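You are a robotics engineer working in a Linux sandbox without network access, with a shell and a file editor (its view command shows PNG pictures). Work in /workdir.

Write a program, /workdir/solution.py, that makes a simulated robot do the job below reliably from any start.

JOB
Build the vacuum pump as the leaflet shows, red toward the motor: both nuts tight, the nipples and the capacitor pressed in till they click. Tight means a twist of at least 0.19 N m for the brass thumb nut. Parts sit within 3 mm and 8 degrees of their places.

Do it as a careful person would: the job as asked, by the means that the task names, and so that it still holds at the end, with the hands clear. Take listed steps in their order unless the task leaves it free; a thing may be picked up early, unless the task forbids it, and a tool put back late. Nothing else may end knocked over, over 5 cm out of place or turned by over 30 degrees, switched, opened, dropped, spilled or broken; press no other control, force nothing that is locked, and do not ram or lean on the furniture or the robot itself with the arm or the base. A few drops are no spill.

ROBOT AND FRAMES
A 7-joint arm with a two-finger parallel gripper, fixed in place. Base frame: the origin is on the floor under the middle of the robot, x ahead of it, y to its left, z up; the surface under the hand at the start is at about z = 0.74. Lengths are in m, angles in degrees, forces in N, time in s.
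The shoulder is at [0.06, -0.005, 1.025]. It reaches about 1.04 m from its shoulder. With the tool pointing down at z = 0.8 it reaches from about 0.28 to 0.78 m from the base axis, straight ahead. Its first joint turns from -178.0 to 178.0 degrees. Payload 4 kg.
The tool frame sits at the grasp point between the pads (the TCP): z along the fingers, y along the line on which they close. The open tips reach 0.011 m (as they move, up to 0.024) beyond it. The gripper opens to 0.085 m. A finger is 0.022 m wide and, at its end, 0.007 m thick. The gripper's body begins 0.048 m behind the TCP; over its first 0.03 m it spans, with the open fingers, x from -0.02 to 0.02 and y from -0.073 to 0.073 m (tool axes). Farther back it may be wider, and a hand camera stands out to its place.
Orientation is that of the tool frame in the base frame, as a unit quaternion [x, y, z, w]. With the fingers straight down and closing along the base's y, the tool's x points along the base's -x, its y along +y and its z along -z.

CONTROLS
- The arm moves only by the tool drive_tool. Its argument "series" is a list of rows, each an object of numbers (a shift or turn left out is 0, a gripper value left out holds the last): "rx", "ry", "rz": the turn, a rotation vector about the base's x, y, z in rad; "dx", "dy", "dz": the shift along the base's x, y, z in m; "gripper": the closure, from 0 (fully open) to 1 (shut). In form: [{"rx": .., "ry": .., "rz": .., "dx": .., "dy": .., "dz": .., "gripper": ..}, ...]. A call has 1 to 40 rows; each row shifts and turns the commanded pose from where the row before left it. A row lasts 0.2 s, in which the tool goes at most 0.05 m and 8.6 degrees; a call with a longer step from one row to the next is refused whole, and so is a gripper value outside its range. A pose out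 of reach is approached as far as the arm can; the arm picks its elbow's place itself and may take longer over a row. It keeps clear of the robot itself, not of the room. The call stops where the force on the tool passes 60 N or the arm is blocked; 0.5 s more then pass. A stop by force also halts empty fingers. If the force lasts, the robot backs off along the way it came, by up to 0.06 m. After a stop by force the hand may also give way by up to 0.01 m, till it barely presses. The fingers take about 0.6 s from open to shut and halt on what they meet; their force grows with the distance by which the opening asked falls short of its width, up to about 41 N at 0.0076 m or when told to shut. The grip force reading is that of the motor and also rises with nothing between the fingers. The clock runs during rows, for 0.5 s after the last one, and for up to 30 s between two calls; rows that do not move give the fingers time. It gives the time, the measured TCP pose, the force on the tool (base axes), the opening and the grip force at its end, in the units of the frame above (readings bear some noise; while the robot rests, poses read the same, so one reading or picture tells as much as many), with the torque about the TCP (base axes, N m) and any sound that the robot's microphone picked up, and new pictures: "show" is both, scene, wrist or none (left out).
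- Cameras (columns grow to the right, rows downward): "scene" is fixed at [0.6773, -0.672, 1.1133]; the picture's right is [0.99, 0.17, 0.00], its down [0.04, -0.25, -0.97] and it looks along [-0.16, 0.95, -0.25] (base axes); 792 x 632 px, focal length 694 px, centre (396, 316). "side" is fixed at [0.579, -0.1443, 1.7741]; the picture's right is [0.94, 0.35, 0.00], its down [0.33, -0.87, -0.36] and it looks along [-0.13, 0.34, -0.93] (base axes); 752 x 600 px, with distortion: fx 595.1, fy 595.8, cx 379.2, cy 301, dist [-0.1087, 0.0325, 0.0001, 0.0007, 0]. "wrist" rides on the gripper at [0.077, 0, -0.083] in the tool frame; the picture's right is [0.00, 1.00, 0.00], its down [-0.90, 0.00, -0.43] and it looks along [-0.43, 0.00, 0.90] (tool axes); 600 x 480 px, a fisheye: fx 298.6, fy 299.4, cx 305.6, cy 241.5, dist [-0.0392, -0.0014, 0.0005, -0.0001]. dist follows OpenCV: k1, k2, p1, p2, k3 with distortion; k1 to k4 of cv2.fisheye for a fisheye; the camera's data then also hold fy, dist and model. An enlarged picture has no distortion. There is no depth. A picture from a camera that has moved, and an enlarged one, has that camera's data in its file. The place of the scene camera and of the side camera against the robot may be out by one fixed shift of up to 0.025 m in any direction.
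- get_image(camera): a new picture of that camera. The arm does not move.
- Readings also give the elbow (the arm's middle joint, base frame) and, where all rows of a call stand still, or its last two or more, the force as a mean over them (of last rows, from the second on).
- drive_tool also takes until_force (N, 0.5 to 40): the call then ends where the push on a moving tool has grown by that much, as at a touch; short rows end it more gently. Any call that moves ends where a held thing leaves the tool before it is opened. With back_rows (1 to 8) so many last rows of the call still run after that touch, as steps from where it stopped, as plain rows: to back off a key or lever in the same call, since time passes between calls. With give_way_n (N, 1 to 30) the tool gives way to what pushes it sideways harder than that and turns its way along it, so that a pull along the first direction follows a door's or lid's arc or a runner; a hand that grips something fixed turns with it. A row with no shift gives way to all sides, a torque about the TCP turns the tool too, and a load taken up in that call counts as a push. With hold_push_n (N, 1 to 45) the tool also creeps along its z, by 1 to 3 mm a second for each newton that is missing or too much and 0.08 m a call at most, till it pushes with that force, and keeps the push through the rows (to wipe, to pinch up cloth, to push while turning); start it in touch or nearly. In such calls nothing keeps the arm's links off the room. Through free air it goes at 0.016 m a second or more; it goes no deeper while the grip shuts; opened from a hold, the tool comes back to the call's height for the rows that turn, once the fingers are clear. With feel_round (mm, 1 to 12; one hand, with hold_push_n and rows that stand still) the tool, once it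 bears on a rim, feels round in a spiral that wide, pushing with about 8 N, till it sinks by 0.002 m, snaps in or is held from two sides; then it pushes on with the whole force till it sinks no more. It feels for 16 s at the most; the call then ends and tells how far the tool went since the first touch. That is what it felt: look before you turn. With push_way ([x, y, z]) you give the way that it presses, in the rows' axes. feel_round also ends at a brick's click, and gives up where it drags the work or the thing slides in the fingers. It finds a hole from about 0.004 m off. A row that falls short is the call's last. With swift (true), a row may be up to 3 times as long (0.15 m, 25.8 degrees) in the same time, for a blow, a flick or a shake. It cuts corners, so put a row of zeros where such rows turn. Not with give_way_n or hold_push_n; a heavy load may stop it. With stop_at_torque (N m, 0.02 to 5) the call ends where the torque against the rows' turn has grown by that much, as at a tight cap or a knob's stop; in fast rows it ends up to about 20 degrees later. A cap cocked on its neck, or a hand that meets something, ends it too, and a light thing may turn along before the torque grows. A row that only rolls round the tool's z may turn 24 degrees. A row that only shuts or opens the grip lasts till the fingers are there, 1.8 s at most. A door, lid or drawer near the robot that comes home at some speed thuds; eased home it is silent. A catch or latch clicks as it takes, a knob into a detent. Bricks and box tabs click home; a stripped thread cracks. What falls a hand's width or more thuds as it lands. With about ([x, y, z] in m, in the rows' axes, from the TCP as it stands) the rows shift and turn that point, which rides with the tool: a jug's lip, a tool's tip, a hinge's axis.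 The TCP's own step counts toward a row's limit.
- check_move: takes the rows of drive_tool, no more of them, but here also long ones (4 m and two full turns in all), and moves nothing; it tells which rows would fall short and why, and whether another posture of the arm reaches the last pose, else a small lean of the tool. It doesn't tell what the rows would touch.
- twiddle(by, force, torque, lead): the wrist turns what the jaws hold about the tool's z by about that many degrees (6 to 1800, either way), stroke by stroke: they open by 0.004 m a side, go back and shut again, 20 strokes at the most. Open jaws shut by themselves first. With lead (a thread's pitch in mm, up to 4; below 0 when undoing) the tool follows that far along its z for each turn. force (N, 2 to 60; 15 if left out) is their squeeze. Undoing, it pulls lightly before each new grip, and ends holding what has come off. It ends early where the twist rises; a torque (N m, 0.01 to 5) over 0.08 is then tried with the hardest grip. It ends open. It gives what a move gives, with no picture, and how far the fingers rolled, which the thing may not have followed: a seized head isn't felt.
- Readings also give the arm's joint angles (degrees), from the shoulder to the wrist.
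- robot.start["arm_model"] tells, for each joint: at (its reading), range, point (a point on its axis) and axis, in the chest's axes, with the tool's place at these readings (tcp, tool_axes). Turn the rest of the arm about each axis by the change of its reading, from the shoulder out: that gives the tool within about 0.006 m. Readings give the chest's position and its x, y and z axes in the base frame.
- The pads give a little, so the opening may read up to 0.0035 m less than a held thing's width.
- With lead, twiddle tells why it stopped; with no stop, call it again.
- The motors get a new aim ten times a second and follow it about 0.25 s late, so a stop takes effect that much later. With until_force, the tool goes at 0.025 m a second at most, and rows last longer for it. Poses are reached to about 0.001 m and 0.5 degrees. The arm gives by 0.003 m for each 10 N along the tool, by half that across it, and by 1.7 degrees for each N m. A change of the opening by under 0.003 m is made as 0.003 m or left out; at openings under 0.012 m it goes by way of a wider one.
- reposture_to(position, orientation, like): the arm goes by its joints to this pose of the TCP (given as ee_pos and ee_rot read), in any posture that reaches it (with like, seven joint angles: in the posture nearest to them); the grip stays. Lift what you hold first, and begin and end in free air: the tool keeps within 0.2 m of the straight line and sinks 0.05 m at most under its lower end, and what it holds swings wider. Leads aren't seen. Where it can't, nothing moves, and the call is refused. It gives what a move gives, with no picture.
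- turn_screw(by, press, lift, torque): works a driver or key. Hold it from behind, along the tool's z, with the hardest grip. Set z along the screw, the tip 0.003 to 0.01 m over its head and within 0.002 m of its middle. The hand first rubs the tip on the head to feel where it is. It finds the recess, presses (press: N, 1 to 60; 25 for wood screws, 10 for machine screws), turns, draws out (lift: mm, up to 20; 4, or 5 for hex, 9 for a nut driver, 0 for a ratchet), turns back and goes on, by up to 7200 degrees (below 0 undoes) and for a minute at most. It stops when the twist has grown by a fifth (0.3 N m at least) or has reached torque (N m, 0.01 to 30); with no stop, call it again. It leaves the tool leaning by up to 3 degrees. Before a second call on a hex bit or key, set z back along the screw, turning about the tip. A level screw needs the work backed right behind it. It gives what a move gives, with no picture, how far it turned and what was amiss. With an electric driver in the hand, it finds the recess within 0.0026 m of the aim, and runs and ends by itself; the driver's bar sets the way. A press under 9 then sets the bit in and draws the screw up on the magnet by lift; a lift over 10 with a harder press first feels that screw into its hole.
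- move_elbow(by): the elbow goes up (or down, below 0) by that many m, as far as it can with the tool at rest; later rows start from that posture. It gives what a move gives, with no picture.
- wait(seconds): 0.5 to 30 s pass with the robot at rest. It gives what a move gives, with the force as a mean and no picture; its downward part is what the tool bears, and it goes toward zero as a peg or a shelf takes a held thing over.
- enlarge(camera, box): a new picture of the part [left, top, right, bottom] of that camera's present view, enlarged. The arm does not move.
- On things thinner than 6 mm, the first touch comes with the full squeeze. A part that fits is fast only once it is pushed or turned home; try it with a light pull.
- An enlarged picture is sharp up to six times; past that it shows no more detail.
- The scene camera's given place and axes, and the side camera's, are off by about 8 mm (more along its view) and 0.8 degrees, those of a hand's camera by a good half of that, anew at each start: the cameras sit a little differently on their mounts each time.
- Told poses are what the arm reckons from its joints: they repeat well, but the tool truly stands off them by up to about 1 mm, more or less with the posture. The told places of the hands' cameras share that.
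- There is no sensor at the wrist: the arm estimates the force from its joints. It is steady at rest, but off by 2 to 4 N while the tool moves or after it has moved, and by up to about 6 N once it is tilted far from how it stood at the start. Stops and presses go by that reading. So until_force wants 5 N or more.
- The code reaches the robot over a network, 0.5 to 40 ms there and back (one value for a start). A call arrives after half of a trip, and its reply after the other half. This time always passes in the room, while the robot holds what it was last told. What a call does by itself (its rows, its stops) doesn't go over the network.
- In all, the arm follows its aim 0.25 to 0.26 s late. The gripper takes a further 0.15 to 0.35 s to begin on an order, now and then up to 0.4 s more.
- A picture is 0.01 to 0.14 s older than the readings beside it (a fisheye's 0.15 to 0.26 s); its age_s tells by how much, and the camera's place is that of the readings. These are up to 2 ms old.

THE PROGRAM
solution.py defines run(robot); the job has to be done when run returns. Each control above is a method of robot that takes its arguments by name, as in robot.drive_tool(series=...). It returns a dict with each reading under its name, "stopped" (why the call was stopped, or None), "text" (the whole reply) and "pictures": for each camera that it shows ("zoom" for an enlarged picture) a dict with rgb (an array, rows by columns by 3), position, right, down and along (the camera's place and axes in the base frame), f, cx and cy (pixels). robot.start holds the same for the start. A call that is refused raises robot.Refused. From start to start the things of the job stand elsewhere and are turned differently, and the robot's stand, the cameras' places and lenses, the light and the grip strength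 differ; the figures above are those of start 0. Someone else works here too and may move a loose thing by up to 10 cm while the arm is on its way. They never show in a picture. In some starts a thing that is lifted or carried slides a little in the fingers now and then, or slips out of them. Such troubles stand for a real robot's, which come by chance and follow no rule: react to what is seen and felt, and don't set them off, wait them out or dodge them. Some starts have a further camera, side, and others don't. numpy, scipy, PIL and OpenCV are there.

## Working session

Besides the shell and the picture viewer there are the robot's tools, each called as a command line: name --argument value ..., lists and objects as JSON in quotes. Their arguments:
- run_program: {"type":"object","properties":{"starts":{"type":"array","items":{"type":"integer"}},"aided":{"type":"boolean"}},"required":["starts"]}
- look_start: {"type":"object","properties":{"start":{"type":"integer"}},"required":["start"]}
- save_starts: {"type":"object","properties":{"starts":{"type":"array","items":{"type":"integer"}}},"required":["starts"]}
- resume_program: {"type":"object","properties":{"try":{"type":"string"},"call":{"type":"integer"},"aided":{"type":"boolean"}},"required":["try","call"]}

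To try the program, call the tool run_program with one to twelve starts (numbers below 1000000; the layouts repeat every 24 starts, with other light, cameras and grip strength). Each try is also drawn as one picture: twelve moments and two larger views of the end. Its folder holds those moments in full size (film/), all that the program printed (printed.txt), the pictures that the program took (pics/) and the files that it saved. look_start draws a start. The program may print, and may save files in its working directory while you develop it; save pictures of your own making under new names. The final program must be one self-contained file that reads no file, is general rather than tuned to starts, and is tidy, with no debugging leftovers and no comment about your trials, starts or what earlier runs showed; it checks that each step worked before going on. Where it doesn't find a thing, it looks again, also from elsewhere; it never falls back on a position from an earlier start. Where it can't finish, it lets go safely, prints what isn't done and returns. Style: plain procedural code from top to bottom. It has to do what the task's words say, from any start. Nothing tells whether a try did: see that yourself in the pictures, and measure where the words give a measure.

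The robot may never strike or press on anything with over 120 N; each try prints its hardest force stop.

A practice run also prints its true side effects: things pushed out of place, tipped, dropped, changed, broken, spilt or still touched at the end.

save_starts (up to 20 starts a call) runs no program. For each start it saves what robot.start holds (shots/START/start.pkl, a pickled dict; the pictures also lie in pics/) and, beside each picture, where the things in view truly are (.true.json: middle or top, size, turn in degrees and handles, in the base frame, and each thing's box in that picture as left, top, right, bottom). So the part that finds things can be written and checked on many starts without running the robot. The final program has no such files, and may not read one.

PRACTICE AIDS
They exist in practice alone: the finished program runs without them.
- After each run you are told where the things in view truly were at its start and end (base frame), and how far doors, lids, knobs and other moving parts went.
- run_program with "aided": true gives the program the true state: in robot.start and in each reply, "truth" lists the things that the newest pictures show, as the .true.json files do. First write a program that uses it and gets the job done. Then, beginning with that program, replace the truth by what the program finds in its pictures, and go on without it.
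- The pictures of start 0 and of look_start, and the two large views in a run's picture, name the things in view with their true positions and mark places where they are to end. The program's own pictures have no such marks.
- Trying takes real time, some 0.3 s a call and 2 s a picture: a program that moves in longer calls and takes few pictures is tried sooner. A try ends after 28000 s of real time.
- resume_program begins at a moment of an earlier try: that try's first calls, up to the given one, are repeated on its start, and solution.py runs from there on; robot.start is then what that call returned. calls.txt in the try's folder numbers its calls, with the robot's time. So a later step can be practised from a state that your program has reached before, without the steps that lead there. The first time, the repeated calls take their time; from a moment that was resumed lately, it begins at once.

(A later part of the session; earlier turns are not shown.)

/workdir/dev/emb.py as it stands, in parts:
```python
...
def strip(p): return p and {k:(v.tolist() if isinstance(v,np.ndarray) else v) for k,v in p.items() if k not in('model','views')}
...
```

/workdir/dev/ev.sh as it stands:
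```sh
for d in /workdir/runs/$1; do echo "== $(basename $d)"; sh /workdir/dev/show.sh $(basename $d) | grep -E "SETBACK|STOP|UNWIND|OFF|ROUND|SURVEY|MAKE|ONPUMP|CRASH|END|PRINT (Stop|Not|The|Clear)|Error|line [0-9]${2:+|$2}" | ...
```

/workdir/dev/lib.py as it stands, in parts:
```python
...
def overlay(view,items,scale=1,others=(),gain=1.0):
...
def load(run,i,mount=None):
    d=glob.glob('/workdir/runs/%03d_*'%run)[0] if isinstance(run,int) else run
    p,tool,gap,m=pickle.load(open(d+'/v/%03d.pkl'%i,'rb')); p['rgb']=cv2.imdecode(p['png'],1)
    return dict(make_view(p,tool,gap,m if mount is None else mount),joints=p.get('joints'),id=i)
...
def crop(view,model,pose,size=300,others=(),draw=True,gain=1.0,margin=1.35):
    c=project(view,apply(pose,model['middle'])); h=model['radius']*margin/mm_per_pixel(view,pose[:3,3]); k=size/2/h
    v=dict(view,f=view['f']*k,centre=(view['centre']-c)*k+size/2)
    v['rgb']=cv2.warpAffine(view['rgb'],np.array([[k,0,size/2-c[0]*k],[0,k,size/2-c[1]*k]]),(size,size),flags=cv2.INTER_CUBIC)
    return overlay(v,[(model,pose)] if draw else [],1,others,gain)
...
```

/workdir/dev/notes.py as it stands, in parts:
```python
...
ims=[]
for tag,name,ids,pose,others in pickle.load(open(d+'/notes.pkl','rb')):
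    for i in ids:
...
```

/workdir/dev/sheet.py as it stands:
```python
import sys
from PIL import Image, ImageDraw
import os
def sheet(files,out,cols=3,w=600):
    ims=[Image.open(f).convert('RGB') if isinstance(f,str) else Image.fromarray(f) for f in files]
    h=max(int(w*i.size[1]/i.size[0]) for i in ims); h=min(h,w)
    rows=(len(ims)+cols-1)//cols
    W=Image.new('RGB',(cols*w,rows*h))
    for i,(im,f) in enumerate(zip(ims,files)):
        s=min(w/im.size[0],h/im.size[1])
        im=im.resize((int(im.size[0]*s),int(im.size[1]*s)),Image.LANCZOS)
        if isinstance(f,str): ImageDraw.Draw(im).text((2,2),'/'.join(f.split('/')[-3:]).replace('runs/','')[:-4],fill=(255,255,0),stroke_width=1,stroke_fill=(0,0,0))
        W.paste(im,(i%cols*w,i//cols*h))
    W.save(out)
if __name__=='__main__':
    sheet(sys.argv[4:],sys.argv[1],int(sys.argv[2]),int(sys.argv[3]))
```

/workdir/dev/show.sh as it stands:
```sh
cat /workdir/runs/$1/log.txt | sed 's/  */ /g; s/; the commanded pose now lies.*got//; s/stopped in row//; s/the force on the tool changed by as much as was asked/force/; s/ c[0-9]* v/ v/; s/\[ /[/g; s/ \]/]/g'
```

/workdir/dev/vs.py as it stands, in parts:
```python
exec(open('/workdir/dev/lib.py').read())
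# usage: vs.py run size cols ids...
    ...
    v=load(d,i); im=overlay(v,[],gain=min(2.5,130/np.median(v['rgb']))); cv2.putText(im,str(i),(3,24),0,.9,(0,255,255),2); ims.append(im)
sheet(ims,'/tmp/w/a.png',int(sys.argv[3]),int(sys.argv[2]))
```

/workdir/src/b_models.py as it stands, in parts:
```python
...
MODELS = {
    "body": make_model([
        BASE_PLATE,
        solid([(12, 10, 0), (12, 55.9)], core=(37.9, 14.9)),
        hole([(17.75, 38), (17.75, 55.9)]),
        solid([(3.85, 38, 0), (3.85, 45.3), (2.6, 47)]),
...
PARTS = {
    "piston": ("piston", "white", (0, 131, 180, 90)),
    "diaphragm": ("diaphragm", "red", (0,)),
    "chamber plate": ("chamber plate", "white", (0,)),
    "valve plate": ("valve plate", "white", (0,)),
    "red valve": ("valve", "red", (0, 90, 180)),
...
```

run_program --starts '[0,4,7,25,26,30]'

```text
start 0: the program ran to its end; ended at 1801 s after 1165 calls; force stops 0; side effects: none; picture: runs/022_start0/film.png
truly, at the start (base frame, m): piston middle [0.405, 0.227, 0.759], turned -62.0 degrees; diaphragm middle [0.409, 0.583, 0.759], turned -138.0 degrees; chamber plate middle [0.289, 0.462, 0.756], turned -45.0 degrees; valve plate middle [0.216, 0.416, 0.755], turned 116.0 degrees; red valve middle [0.432, 0.192, 0.757], turned 124.0 degrees; blue valve middle [0.479, 0.215, 0.757], turned 78.0 degrees; pump gasket middle [0.455, 0.444, 0.759], turned -45.0 degrees; pump head middle [0.692, 0.111, 0.76], turned 9.0 degrees; steel collar middle [0.898, 0.065, 0.754], turned -12.0 degrees; steel collar middle [0.641, -0.004, 0.754], turned -72.0 degrees; brass thumb nut middle [0.719, 0.285, 0.757], turned -157.0 degrees; brass thumb nut middle [0.791, 0.015, 0.757], turned 111.0 degrees; red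 hose nipple middle [0.581, -0.003, 0.758], turned 46.0 degrees; blue hose nipple middle [0.706, 0.013, 0.758], turned -42.0 degrees; motor capacitor middle [0.743, -0.039, 0.762], turned 70.0 degrees; pump body middle [0.551, 0.278, 0.809], turned -45.0 degrees
truly, at the end (base frame, m): piston middle [0.565, 0.243, 0.797], turned -138.0 degrees; diaphragm middle [0.565, 0.242, 0.813], turned 135.0 degrees; chamber plate middle [0.565, 0.242, 0.815], turned 135.0 degrees; valve plate middle [0.565, 0.243, 0.826], turned -45.0 degrees; red valve middle [0.557, 0.252, 0.832], turned 50.0 degrees; blue valve middle [0.574, 0.234, 0.832], turned 7.0 degrees; pump gasket middle [0.565, 0.242, 0.832], turned 135.0 degrees; pump head middle [0.565, 0.243, 0.844], turned -45.0 degrees; steel collar middle [0.593, 0.215, 0.851], turned -22.0 degrees; steel collar middle [0.536, 0.27, 0.851], turned -112.0 degrees; brass thumb nut middle [0.599, 0.276, 0.772], turned -175.0 degrees; brass thumb nut middle [0.537, 0.27, 0.868], turned 65.0 degrees; red hose nipple middle [0.58, -0.002, 0.758], turned 135.0 degrees; blue hose nipple middle [0.707, 0.014, 0.758], turned 45.0 degrees; motor capacitor middle [0.744, -0.039, 0.763], turned -17.0 degrees; pump body middle [0.551, 0.278, 0.809], turned -45.0 degrees

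start 4: the program ran to its end; ended at 1529 s after 706 calls; force stops 0; side effects: none; picture: runs/022_start4/film.png
truly, at the start (base frame, m): piston middle [0.467, 0.23, 0.759], turned 139.0 degrees; diaphragm middle [0.221, 0.546, 0.757], turned 132.0 degrees; chamber plate middle [0.296, 0.395, 0.756], turned -41.0 degrees; valve plate middle [0.167, 0.461, 0.755], turned 140.0 degrees; red valve middle [0.359, 0.252, 0.757], turned 123.0 degrees; blue valve middle [0.395, 0.353, 0.757], turned 20.0 degrees; pump gasket middle [0.42, 0.479, 0.759], turned -45.0 degrees; pump head middle [0.715, 0.183, 0.76], turned 138.0 degrees; steel collar middle [0.484, 0.102, 0.754], turned -3.0 degrees; steel collar middle [0.668, -0.008, 0.754], turned 140.0 degrees; brass thumb nut middle [0.641, 0.362, 0.757], turned -178.0 degrees; brass thumb nut middle [0.6, 0.023, 0.757], turned -175.0 degrees; red hose nipple middle [0.752, 0.081, 0.758], turned -40.0 degrees; blue hose nipple middle [0.636, -0.041, 0.758], turned 121.0 degrees; motor capacitor middle [0.627, 0.077, 0.762], turned 62.0 degrees; pump body middle [0.515, 0.313, 0.809], turned -45.0 degrees
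truly, at the end (base frame, m): piston middle [0.532, 0.28, 0.807], turned 75.0 degrees; diaphragm middle [0.221, 0.546, 0.757], turned 132.0 degrees; chamber plate middle [0.296, 0.395, 0.756], turned -41.0 degrees; valve plate middle [0.167, 0.461, 0.755], turned 140.0 degrees; red valve middle [0.359, 0.252, 0.757], turned 123.0 degrees; blue valve middle [0.395, 0.353, 0.757], turned 20.0 degrees; pump gasket middle [0.42, 0.479, 0.759], turned -45.0 degrees; pump head middle [0.715, 0.183, 0.76], turned 138.0 degrees; steel collar middle [0.484, 0.102, 0.754], turned -3.0 degrees; steel collar middle [0.668, -0.008, 0.754], turned 140.0 degrees; brass thumb nut middle [0.641, 0.362, 0.757], turned -178.0 degrees; brass thumb nut middle [0.6, 0.023, 0.757], turned -175.0 degrees; red hose nipple middle [0.753, 0.082, 0.758], turned 49.0 degrees; blue hose nipple middle [0.637, -0.041, 0.758], turned 34.0 degrees; motor capacitor middle [0.626, 0.078, 0.763], turned 144.0 degrees
truly, parts that move: door lever turns from 0 (shut) to 40 (open) degrees: -0 at the start, -0 to -0 on the way, -0 at the end

start 7: the program ran to its end; ended at 1126 s after 792 calls; force stops 0; side effects: none; picture: runs/022_start7/film.png
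truly, at the start (base frame, m): piston middle [0.278, 0.351, 0.759], turned 30.0 degrees; diaphragm middle [0.195, 0.596, 0.761], turned 0.0 degrees; chamber plate middle [0.248, 0.215, 0.754], turned -40.0 degrees; valve plate middle [0.096, 0.424, 0.755], turned 52.0 degrees; red valve middle [0.344, 0.256, 0.757], turned -63.0 degrees; blue valve middle [0.245, 0.317, 0.757], turned 137.0 degrees; pump gasket middle [0.349, 0.479, 0.759], turned -45.0 degrees; pump head middle [0.755, 0.148, 0.76], turned 76.0 degrees; steel collar middle [0.303, 0.147, 0.744], turned -69.0 degrees; steel collar middle [0.619, 0.132, 0.754], turned 47.0 degrees; brass thumb nut middle [0.443, 0.155, 0.757], turned 121.0 degrees; brass thumb nut middle [0.537, 0.098, 0.757], turned 120.0 degrees; red hose nipple middle [0.681, 0.06, 0.758], turned 61.0 degrees; blue hose nipple middle [0.547, 0.025, 0.758], turned 114.0 degrees; motor capacitor middle [0.619, 0.011, 0.762], turned 28.0 degrees; pump body middle [0.445, 0.313, 0.809], turned -45.0 degrees
truly, at the end (base frame, m): piston middle [0.459, 0.278, 0.797], turned -74.0 degrees; diaphragm middle [0.459, 0.278, 0.813], turned -45.0 degrees; chamber plate middle [0.459, 0.278, 0.815], turned -45.0 degrees; valve plate middle [0.46, 0.278, 0.826], turned -45.0 degrees; red valve middle [0.451, 0.287, 0.832], turned -153.0 degrees; blue valve middle [0.469, 0.269, 0.832], turned 33.0 degrees; pump gasket middle [0.459, 0.278, 0.832], turned 135.0 degrees; pump head middle [0.46, 0.278, 0.844], turned -45.0 degrees; steel collar middle [0.432, 0.306, 0.851], turned -165.0 degrees; steel collar middle [0.487, 0.251, 0.851], turned -14.0 degrees; brass thumb nut middle [0.432, 0.306, 0.868], turned 46.0 degrees; brass thumb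 nut middle [0.487, 0.251, 0.868], turned 77.0 degrees; red hose nipple middle [0.451, 0.287, 0.863], turned -79.0 degrees; blue hose nipple middle [0.468, 0.269, 0.863], turned -138.0 degrees; motor capacitor middle [0.436, 0.374, 0.784], turned 94.0 degrees; pump body middle [0.445, 0.313, 0.809], turned -45.0 degrees

start 25: the program ran to its end; ended at 1330 s after 596 calls; force stops 0; side effects: none; picture: runs/022_start25/film.png
truly, at the start (base frame, m): piston middle [0.331, 0.208, 0.759], turned 121.0 degrees; diaphragm middle [0.324, 0.434, 0.763], turned 139.0 degrees; chamber plate middle [0.095, 0.516, 0.756], turned -82.0 degrees; valve plate middle [0.421, 0.153, 0.755], turned 41.0 degrees; red valve middle [0.404, 0.235, 0.757], turned -122.0 degrees; blue valve middle [0.314, 0.324, 0.757], turned -88.0 degrees; pump gasket middle [0.349, 0.48, 0.759], turned -45.0 degrees; pump head middle [0.629, 0.207, 0.76], turned -45.0 degrees; steel collar middle [0.641, -0.08, 0.744], turned -82.0 degrees; steel collar middle [0.61, 0.144, 0.754], turned 0.0 degrees; brass thumb nut middle [0.437, 0.074, 0.757], turned 71.0 degrees; brass thumb nut middle [0.545, 0.104, 0.757], turned 75.0 degrees; red hose nipple middle [0.716, 0.101, 0.758], turned -123.0 degrees; blue hose nipple middle [0.487, -0.002, 0.758], turned -50.0 degrees; motor capacitor middle [0.763, 0.131, 0.763], turned -160.0 degrees; pump body middle [0.445, 0.313, 0.809], turned -45.0 degrees
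truly, at the end (base frame, m): piston middle [0.406, 0.246, 0.759], turned -100.0 degrees; diaphragm middle [0.324, 0.434, 0.763], turned 139.0 degrees; chamber plate middle [0.095, 0.516, 0.756], turned -82.0 degrees; valve plate middle [0.421, 0.153, 0.755], turned 41.0 degrees; red valve middle [0.523, 0.197, 0.757], turned -135.0 degrees; blue valve middle [0.314, 0.324, 0.757], turned -88.0 degrees; pump gasket middle [0.349, 0.48, 0.759], turned -45.0 degrees; pump head middle [0.629, 0.207, 0.76], turned -45.0 degrees; steel collar middle [0.641, -0.08, 0.744], turned -82.0 degrees; steel collar middle [0.61, 0.144, 0.754], turned 0.0 degrees; brass thumb nut middle [0.437, 0.074, 0.757], turned 71.0 degrees; brass thumb nut middle [0.545, 0.104, 0.757], turned 75.0 degrees; red hose nipple middle [0.716, 0.101, 0.758], turned -123.0 degrees; blue hose nipple middle [0.487, -0.002, 0.758], turned -50.0 degrees; motor capacitor middle [0.763, 0.131, 0.763], turned -160.0 degrees; pump body middle [0.445, 0.313, 0.809], turned -45.0 degrees

start 26: the program ran to its end; ended at 1119 s after 785 calls; force stops 0; side effects: none; picture: runs/022_start26/film.png
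truly, at the start (base frame, m): piston middle [0.423, 0.414, 0.759], turned 131.0 degrees; diaphragm middle [0.221, 0.491, 0.757], turned 178.0 degrees; chamber plate middle [0.449, 0.662, 0.753], turned -112.0 degrees; valve plate middle [0.26, 0.363, 0.755], turned -50.0 degrees; red valve middle [0.421, 0.31, 0.757], turned -123.0 degrees; blue valve middle [0.499, 0.26, 0.757], turned 81.0 degrees; pump gasket middle [0.455, 0.515, 0.759], turned -45.0 degrees; pump head middle [0.757, 0.178, 0.76], turned 140.0 degrees; steel collar middle [0.85, 0.106, 0.754], turned 53.0 degrees; steel collar middle [0.728, 0.083, 0.754], turned -174.0 degrees; brass thumb nut middle [0.567, 0.037, 0.749], turned 75.0 degrees; brass thumb nut middle [0.875, 0.167, 0.757], turned -85.0 degrees; red hose nipple middle [0.687, 0.17, 0.758], turned 61.0 degrees; blue hose nipple middle [0.661, 0.08, 0.758], turned 57.0 degrees; motor capacitor middle [0.787, 0.069, 0.763], turned 133.0 degrees; pump body middle [0.551, 0.349, 0.809], turned -45.0 degrees
truly, at the end (base frame, m): piston middle [0.565, 0.313, 0.797], turned 57.0 degrees; diaphragm middle [0.564, 0.314, 0.813], turned 135.0 degrees; chamber plate middle [0.565, 0.313, 0.815], turned 135.0 degrees; valve plate middle [0.566, 0.313, 0.826], turned 135.0 degrees; red valve middle [0.557, 0.322, 0.832], turned 147.0 degrees; pump gasket middle [0.565, 0.313, 0.832], turned 135.0 degrees; pump head middle [0.566, 0.314, 0.844], turned -45.0 degrees; steel collar middle [0.592, 0.285, 0.851], turned -3.0 degrees; steel collar middle [0.538, 0.34, 0.851], turned 126.0 degrees; brass thumb nut middle [0.538, 0.341, 0.868], turned -10.0 degrees; brass thumb nut middle [0.593, 0.286, 0.868], turned -133.0 degrees; red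 hose nipple middle [0.557, 0.322, 0.863], turned 169.0 degrees; blue hose nipple middle [0.574, 0.305, 0.863], turned -138.0 degrees; motor capacitor middle [0.543, 0.409, 0.785], turned -128.0 degrees; pump body middle [0.551, 0.349, 0.809], turned -45.0 degrees; vacuum pump board middle [0.526, 0.324, 0.749], turned -45.0 degrees

start 30: the program ran to its end; ended at 562 s after 419 calls; force stops 0; side effects: none; picture: runs/022_start30/film.png
truly, at the start (base frame, m): piston middle [0.304, 0.38, 0.759], turned -75.0 degrees; diaphragm middle [0.232, 0.533, 0.757], turned 104.0 degrees; chamber plate middle [0.122, 0.672, 0.756], turned 110.0 degrees; valve plate middle [0.366, 0.284, 0.755], turned 96.0 degrees; red valve middle [0.38, 0.399, 0.757], turned -42.0 degrees; blue valve middle [0.337, 0.431, 0.757], turned 19.0 degrees; pump gasket middle [0.349, 0.621, 0.759], turned -45.0 degrees; pump head middle [0.629, 0.349, 0.76], turned -45.0 degrees; steel collar middle [0.528, 0.264, 0.754], turned -125.0 degrees; steel collar middle [0.701, 0.238, 0.754], turned -109.0 degrees; brass thumb nut middle [0.509, 0.352, 0.757], turned -72.0 degrees; brass thumb nut middle [0.567, 0.078, 0.757], turned 99.0 degrees; red hose nipple middle [0.613, 0.123, 0.758], turned 143.0 degrees; blue hose nipple middle [0.69, 0.283, 0.758], turned -131.0 degrees; motor capacitor middle [0.626, 0.276, 0.762], turned 55.0 degrees; blue plug middle [0.791, -0.042, 0.746], turned 135.0 degrees
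truly, at the end (base frame, m): piston middle [0.459, 0.42, 0.797], turned 14.0 degrees; diaphragm middle [0.459, 0.42, 0.813], turned 135.0 degrees; chamber plate middle [0.459, 0.42, 0.815], turned 135.0 degrees; valve plate middle [0.458, 0.419, 0.826], turned 135.0 degrees; red valve middle [0.449, 0.428, 0.832], turned 78.0 degrees; blue valve middle [0.467, 0.41, 0.832], turned 94.0 degrees; pump gasket middle [0.469, 0.565, 0.751], turned -42.0 degrees; pump head middle [0.629, 0.349, 0.76], turned -45.0 degrees; steel collar middle [0.528, 0.264, 0.754], turned -125.0 degrees; steel collar middle [0.701, 0.238, 0.754], turned -109.0 degrees; brass thumb nut middle [0.509, 0.352, 0.757], turned -72.0 degrees; brass thumb nut middle [0.567, 0.078, 0.757], turned 99.0 degrees; red hose nipple middle [0.614, 0.124, 0.758], turned 54.0 degrees; blue hose nipple middle [0.689, 0.284, 0.758], turned 140.0 degrees; motor capacitor middle [0.625, 0.277, 0.763], turned 135.0 degrees; pump body middle [0.445, 0.455, 0.809], turned -45.0 degrees
```

```bash
cd /workdir; for s in 0 7 26; do W=100 sh dev/ev.sh 022_start$s | grep -v "slipped out" | head -24; done; for s in 4 25; do W=110 sh dev/ev.sh 022_start$s 'take|close|put down' | grep -v "slipped out" | head -24; done;  sh dev/show.sh 022_start30 | sed -n '/STEP 6/,$p' | grep -v PRINT | head -24 | cut -c1-110
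```

```text
== 022_start0
[80 v24] SURVEY []
[206 v40] SETBACK chamber plate it is no longer where it was
[220 v44] ROUND []
[243 v47] STOP DROP chamber plate 6 25 [-157. 7. 94.]
[253 v49] ROUND []
[510 v94] STOP DROP collar 2 21 [288. 82. 52.]
[520 v96] ROUND []
[597 v109] STOP None | thud [-1.1 -1.9 0.6]
[598 v109] STOP DROP nut 11 19 [-18. 35. 150.]
[608 v111] ROUND ['nut']
[618 v113] ONPUMP 0.0 [-32.71 -0.71 95.04 12.67 -20.78 -132.89]
[681 v131] SURVEY []
[732 v137] ROUND ['nut']
[750 v149] SURVEY []
[800 v155] ROUND ['nut']
[820 v167] SURVEY []
[876 v173] ROUND ['nut']
[896 v185] SURVEY []
[940 v189] SETBACK nut the fingers cannot get at it
[960 v193] ROUND ['nut']
[979 v205] SURVEY []
[1035 v211] ROUND []
[1063 v217] ROUND ['nut']
== 022_start7
[80 v24] SURVEY []
[180 v34] STOP DROP diaphragm 0 35 [-373. 52. 69.]
[191 v36] ROUND []
[333 v55] STOP DROP valve plate 6 33 [-274. -75. 58.]
[344 v57] ROUND []
[470 v78] STOP DROP gasket 16 25 [-42. 23. 158.]
[480 v80] ROUND []
[501 v83] SETBACK gasket the fingers did not get round it
[612 v98] STOP DROP collar 15 17 [-38. 0. 155.]
[703 v114] STOP None | thud [-1.7 -1.2 1.]
[704 v114] STOP DROP nut 9 16 [76. -12. 150.]
[716 v116] ROUND []
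[901 v140] STOP None | thud [-2. -0.3 -0.8]
[902 v140] STOP DROP blue nipple 4 15 [74. -22. 167.]
[913 v142] ROUND []
[1009 v155] STOP DROP capacitor 10 26 [115. 30. 62.]
[1019 v157] ROUND []
[1126 v171] PRINT The pump is built.
[1126 v171] END real 1727
== 022_start26
[78 v24] SURVEY []
[133 v27] STOP DROP piston 21 26 [2. -0. 138.]
[222 v38] STOP DROP chamber plate 13 34 [-169. 103. 109.]
[232 v40] ROUND []
[531 v87] STOP DROP collar 10 19 [190. 7. 63.]
[541 v89] ROUND []
[633 v104] STOP DROP nut 8 23 [217. 46. 58.]
[643 v106] ROUND []
[840 v134] STOP DROP blue nipple 7 27 [120. -51. 54.]
[850 v136] ROUND []
[1003 v154] STOP DROP capacitor 7 24 [238. 13. 62.]
[1015 v156] ROUND []
[1119 v170] PRINT The pump is built.
[1119 v170] END real 1949
== 022_start4
[83 v24] SURVEY []
[120 v26] close piston 0.96 0
[120 v26] take piston [-10. -78. 9.] tilt 0 slant 0 (14, 26)
[133 v27] STOP DROP piston 9 13 [-1. -0. 115.]
[148 v30] ROUND []
[169 v32] close piston 0.29 90
[187 v34] ROUND []
[207 v36] close piston 0.31 88
[221 v38] ROUND ['piston']
[254 v50] SURVEY ['piston']
[254 v50] SETBACK piston it is nowhere to be seen
[294 v52] ROUND ['piston']
[321 v64] SURVEY []
[361 v66] close piston 0.29 90
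[377 v68] ROUND ['piston']
[409 v80] SURVEY []
[448 v82] close piston 0.28 131
[460 v84] ROUND ['piston']
[491 v96] SURVEY []
[527 v96] UNWIND [19.9 70.2 10.2 2.1 -14. 74. 7.6] [11.14 77.75 0. 15.15 -4.34 52.32 7.58]
[545 v98] close piston 0.27 136
[558 v100] ROUND ['piston']
[587 v112] SURVEY []
== 022_start25
[76 v24] SURVEY []
[113 v26] close piston 0.92 0
[113 v26] take piston [-41. -140. 10.] tilt 0 slant 0 (14, 26)
[126 v27] STOP DROP piston 7 12 [-5. -11. 122.]
[143 v30] ROUND []
[168 v32] close piston 0.59 131
[190 v34] closer piston 0.59 132
[201 v36] ROUND []
[225 v38] close piston 0.62 131
[250 v40] closer piston 0.46 131
[262 v42] ROUND []
[285 v44] close piston 0.61 131
[307 v46] closer piston 0.55 131
[318 v48] close red valve 0.88 1
[318 v48] MAKE ROOM red valve
[339 v50] put down [101.08 -10.87 -0.23 -0.21 0.19 31.16] [-0.2 0.4 -0.1]
[348 v52] close piston 0.61 131
[374 v54] closer piston 0.58 131
[385 v56] ROUND []
[409 v58] close piston 0.64 131
[435 v60] closer piston 0.58 131
[435 v60] take piston [-24. -62. 11.] tilt 131 slant 41 (18, 24)
[454 v61] SETBACK piston the fingers did not get round it
[477 v88] STEP 6 gasket
[485 v90] close gasket 0.96 0
[485 v90] take gasket [-220. 65. 9.] tilt 0 slant 0 (54, 66)
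[490 v91] hover 0.96 [0.14 -0.29 0.05]
[493 v91] at grip [0.31 0.25 0.22 -0.04 -0.17 -0.15] [-0.1 -0.1 0.8]
[494 v91] gap 53.5 54
[500 v91] STOP DROP gasket 10 21 [-80. 39. 152.]
[500 v91] SETBACK gasket it slipped out of the fingers
[511 v93] ROUND []
[519 v95] close gasket 0.88 0
[519 v95] SETBACK gasket the fingers cannot get at it
[526 v97] close gasket 0.92 0
[526 v97] SETBACK gasket the fingers cannot get at it
[532 v99] close gasket 0.92 0
[532 v99] SETBACK gasket the fingers cannot get at it
[539 v101] close gasket 0.88 0
[539 v101] SETBACK gasket the fingers cannot get at it
[545 v103] close gasket 0.88 0
[545 v103] SETBACK gasket the fingers cannot get at it
[552 v105] close gasket 0.94 0
[552 v105] SETBACK gasket the fingers cannot get at it
[558 v107] close gasket 0.87 0
[558 v107] SETBACK gasket the fingers cannot get at it
[562 v107] END real 685
```

```bash
cd /workdir && cat > dev/pick.py <<'E'
exec(open('/workdir/dev/lib.py').read())
# usage: pick.py size cols run:id ... ; noted fits if any, else raw
size,cols=int(sys.argv[1]),int(sys.argv[2]); ims=[]
for a in sys.argv[3:]:
    r,ii=a.split(':'); d='/workdir/runs/'+r; N=pickle.load(open(d+'/notes.pkl','rb'))
    for i in ii.split(','):
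        raw=i.endswith('r'); i=int(i.strip('r')); v=load(d,i); n=[n for n in N if i in n[2]]; g=min(2.5,max(1,110/np.median(v['rgb'])))
        if n and not raw:
            tag,name,ids,pose,o=n[0]; m=MODELS[PARTS[name][0] if name in PARTS else name]
            im=crop(v,m,pose,size,[(MODELS[k],p) for k,p in o],margin=1.2 if m['radius']>30 else 1.8,gain=g)
        else: im=cv2.resize(overlay(v,[],gain=g),(size,size),interpolation=cv2.INTER_AREA)
        cv2.putText(im,'%s %d'%(r[9:],i),(3,14),0,.5,(0,255,255)); ims.append(im)
sheet(ims,'/tmp/w/a.png',cols,size)
E
python3 dev/pick.py 300 4 022_start4:28r,29,31r 022_start25:31,32,34,61 022_start0:110,111,188,189 022_start30:92; sh dev/show.sh 022_start0 | grep -E "close.* nut" | head -12 | tr '\n' ';'; sh dev/show.sh 022_start25 | grep -A4 "take piston" | sed -n 7,24p | cut -c1-100
```

```text
[584 v108] close nut 0.94 0;[632 v115] close nut 0.91 0;[710 v133] close nut 0.43 84;[722 v135] closer nut 0.49 80;[776 v151] close nut 0.45 83;[788 v153] closer nut 0.45 78;[856 v169] close nut 0.36 90;[866 v171] closer nut 0.46 81;[928 v187] close nut 0.36 91;[940 v189] closer nut 0.53 89;[950 v191] close nut 0.32 90;[1009 v207] close nut 0.42 83;[435 v60] take piston [-24. -62. 11.] tilt 131 slant 41 (18, 24)
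[448 v61] hover 0.62 [0.23 -0.19 0.]
[450 v61] at grip [-0.62 1.28 0.19 0.27 -0.3 0.43] [-3.2 0.3 -1.8]
[451 v61] gap 9.6 18
[454 v61] SETBACK piston the fingers did not get round it
--
[602 v77] take piston [-24. -60. 12.] tilt 131 slant 42 (18, 24)
[612 v78] hover 0.62 [0.43 -0.17 0.01]
[615 v78] at grip [-0.2 1.29 -0.62 0.34 -0.24 0.05] [0.7 -0.4 -1.1]
[616 v78] gap 9.6 18
[618 v78] SETBACK piston the fingers did not get round it
--
[724 v94] take piston [-15. -60. 20.] tilt 0 slant 0 (14, 26)
[732 v95] hover 0.69 [0.18 0.64 -0.06]
[734 v95] at grip [0.67 0.68 0.44 0.25 -0.41 0.04] [0.3 0.3 0.1]
[735 v95] gap 4.4 14
[737 v95] SETBACK piston the fingers did not get round it
--
```

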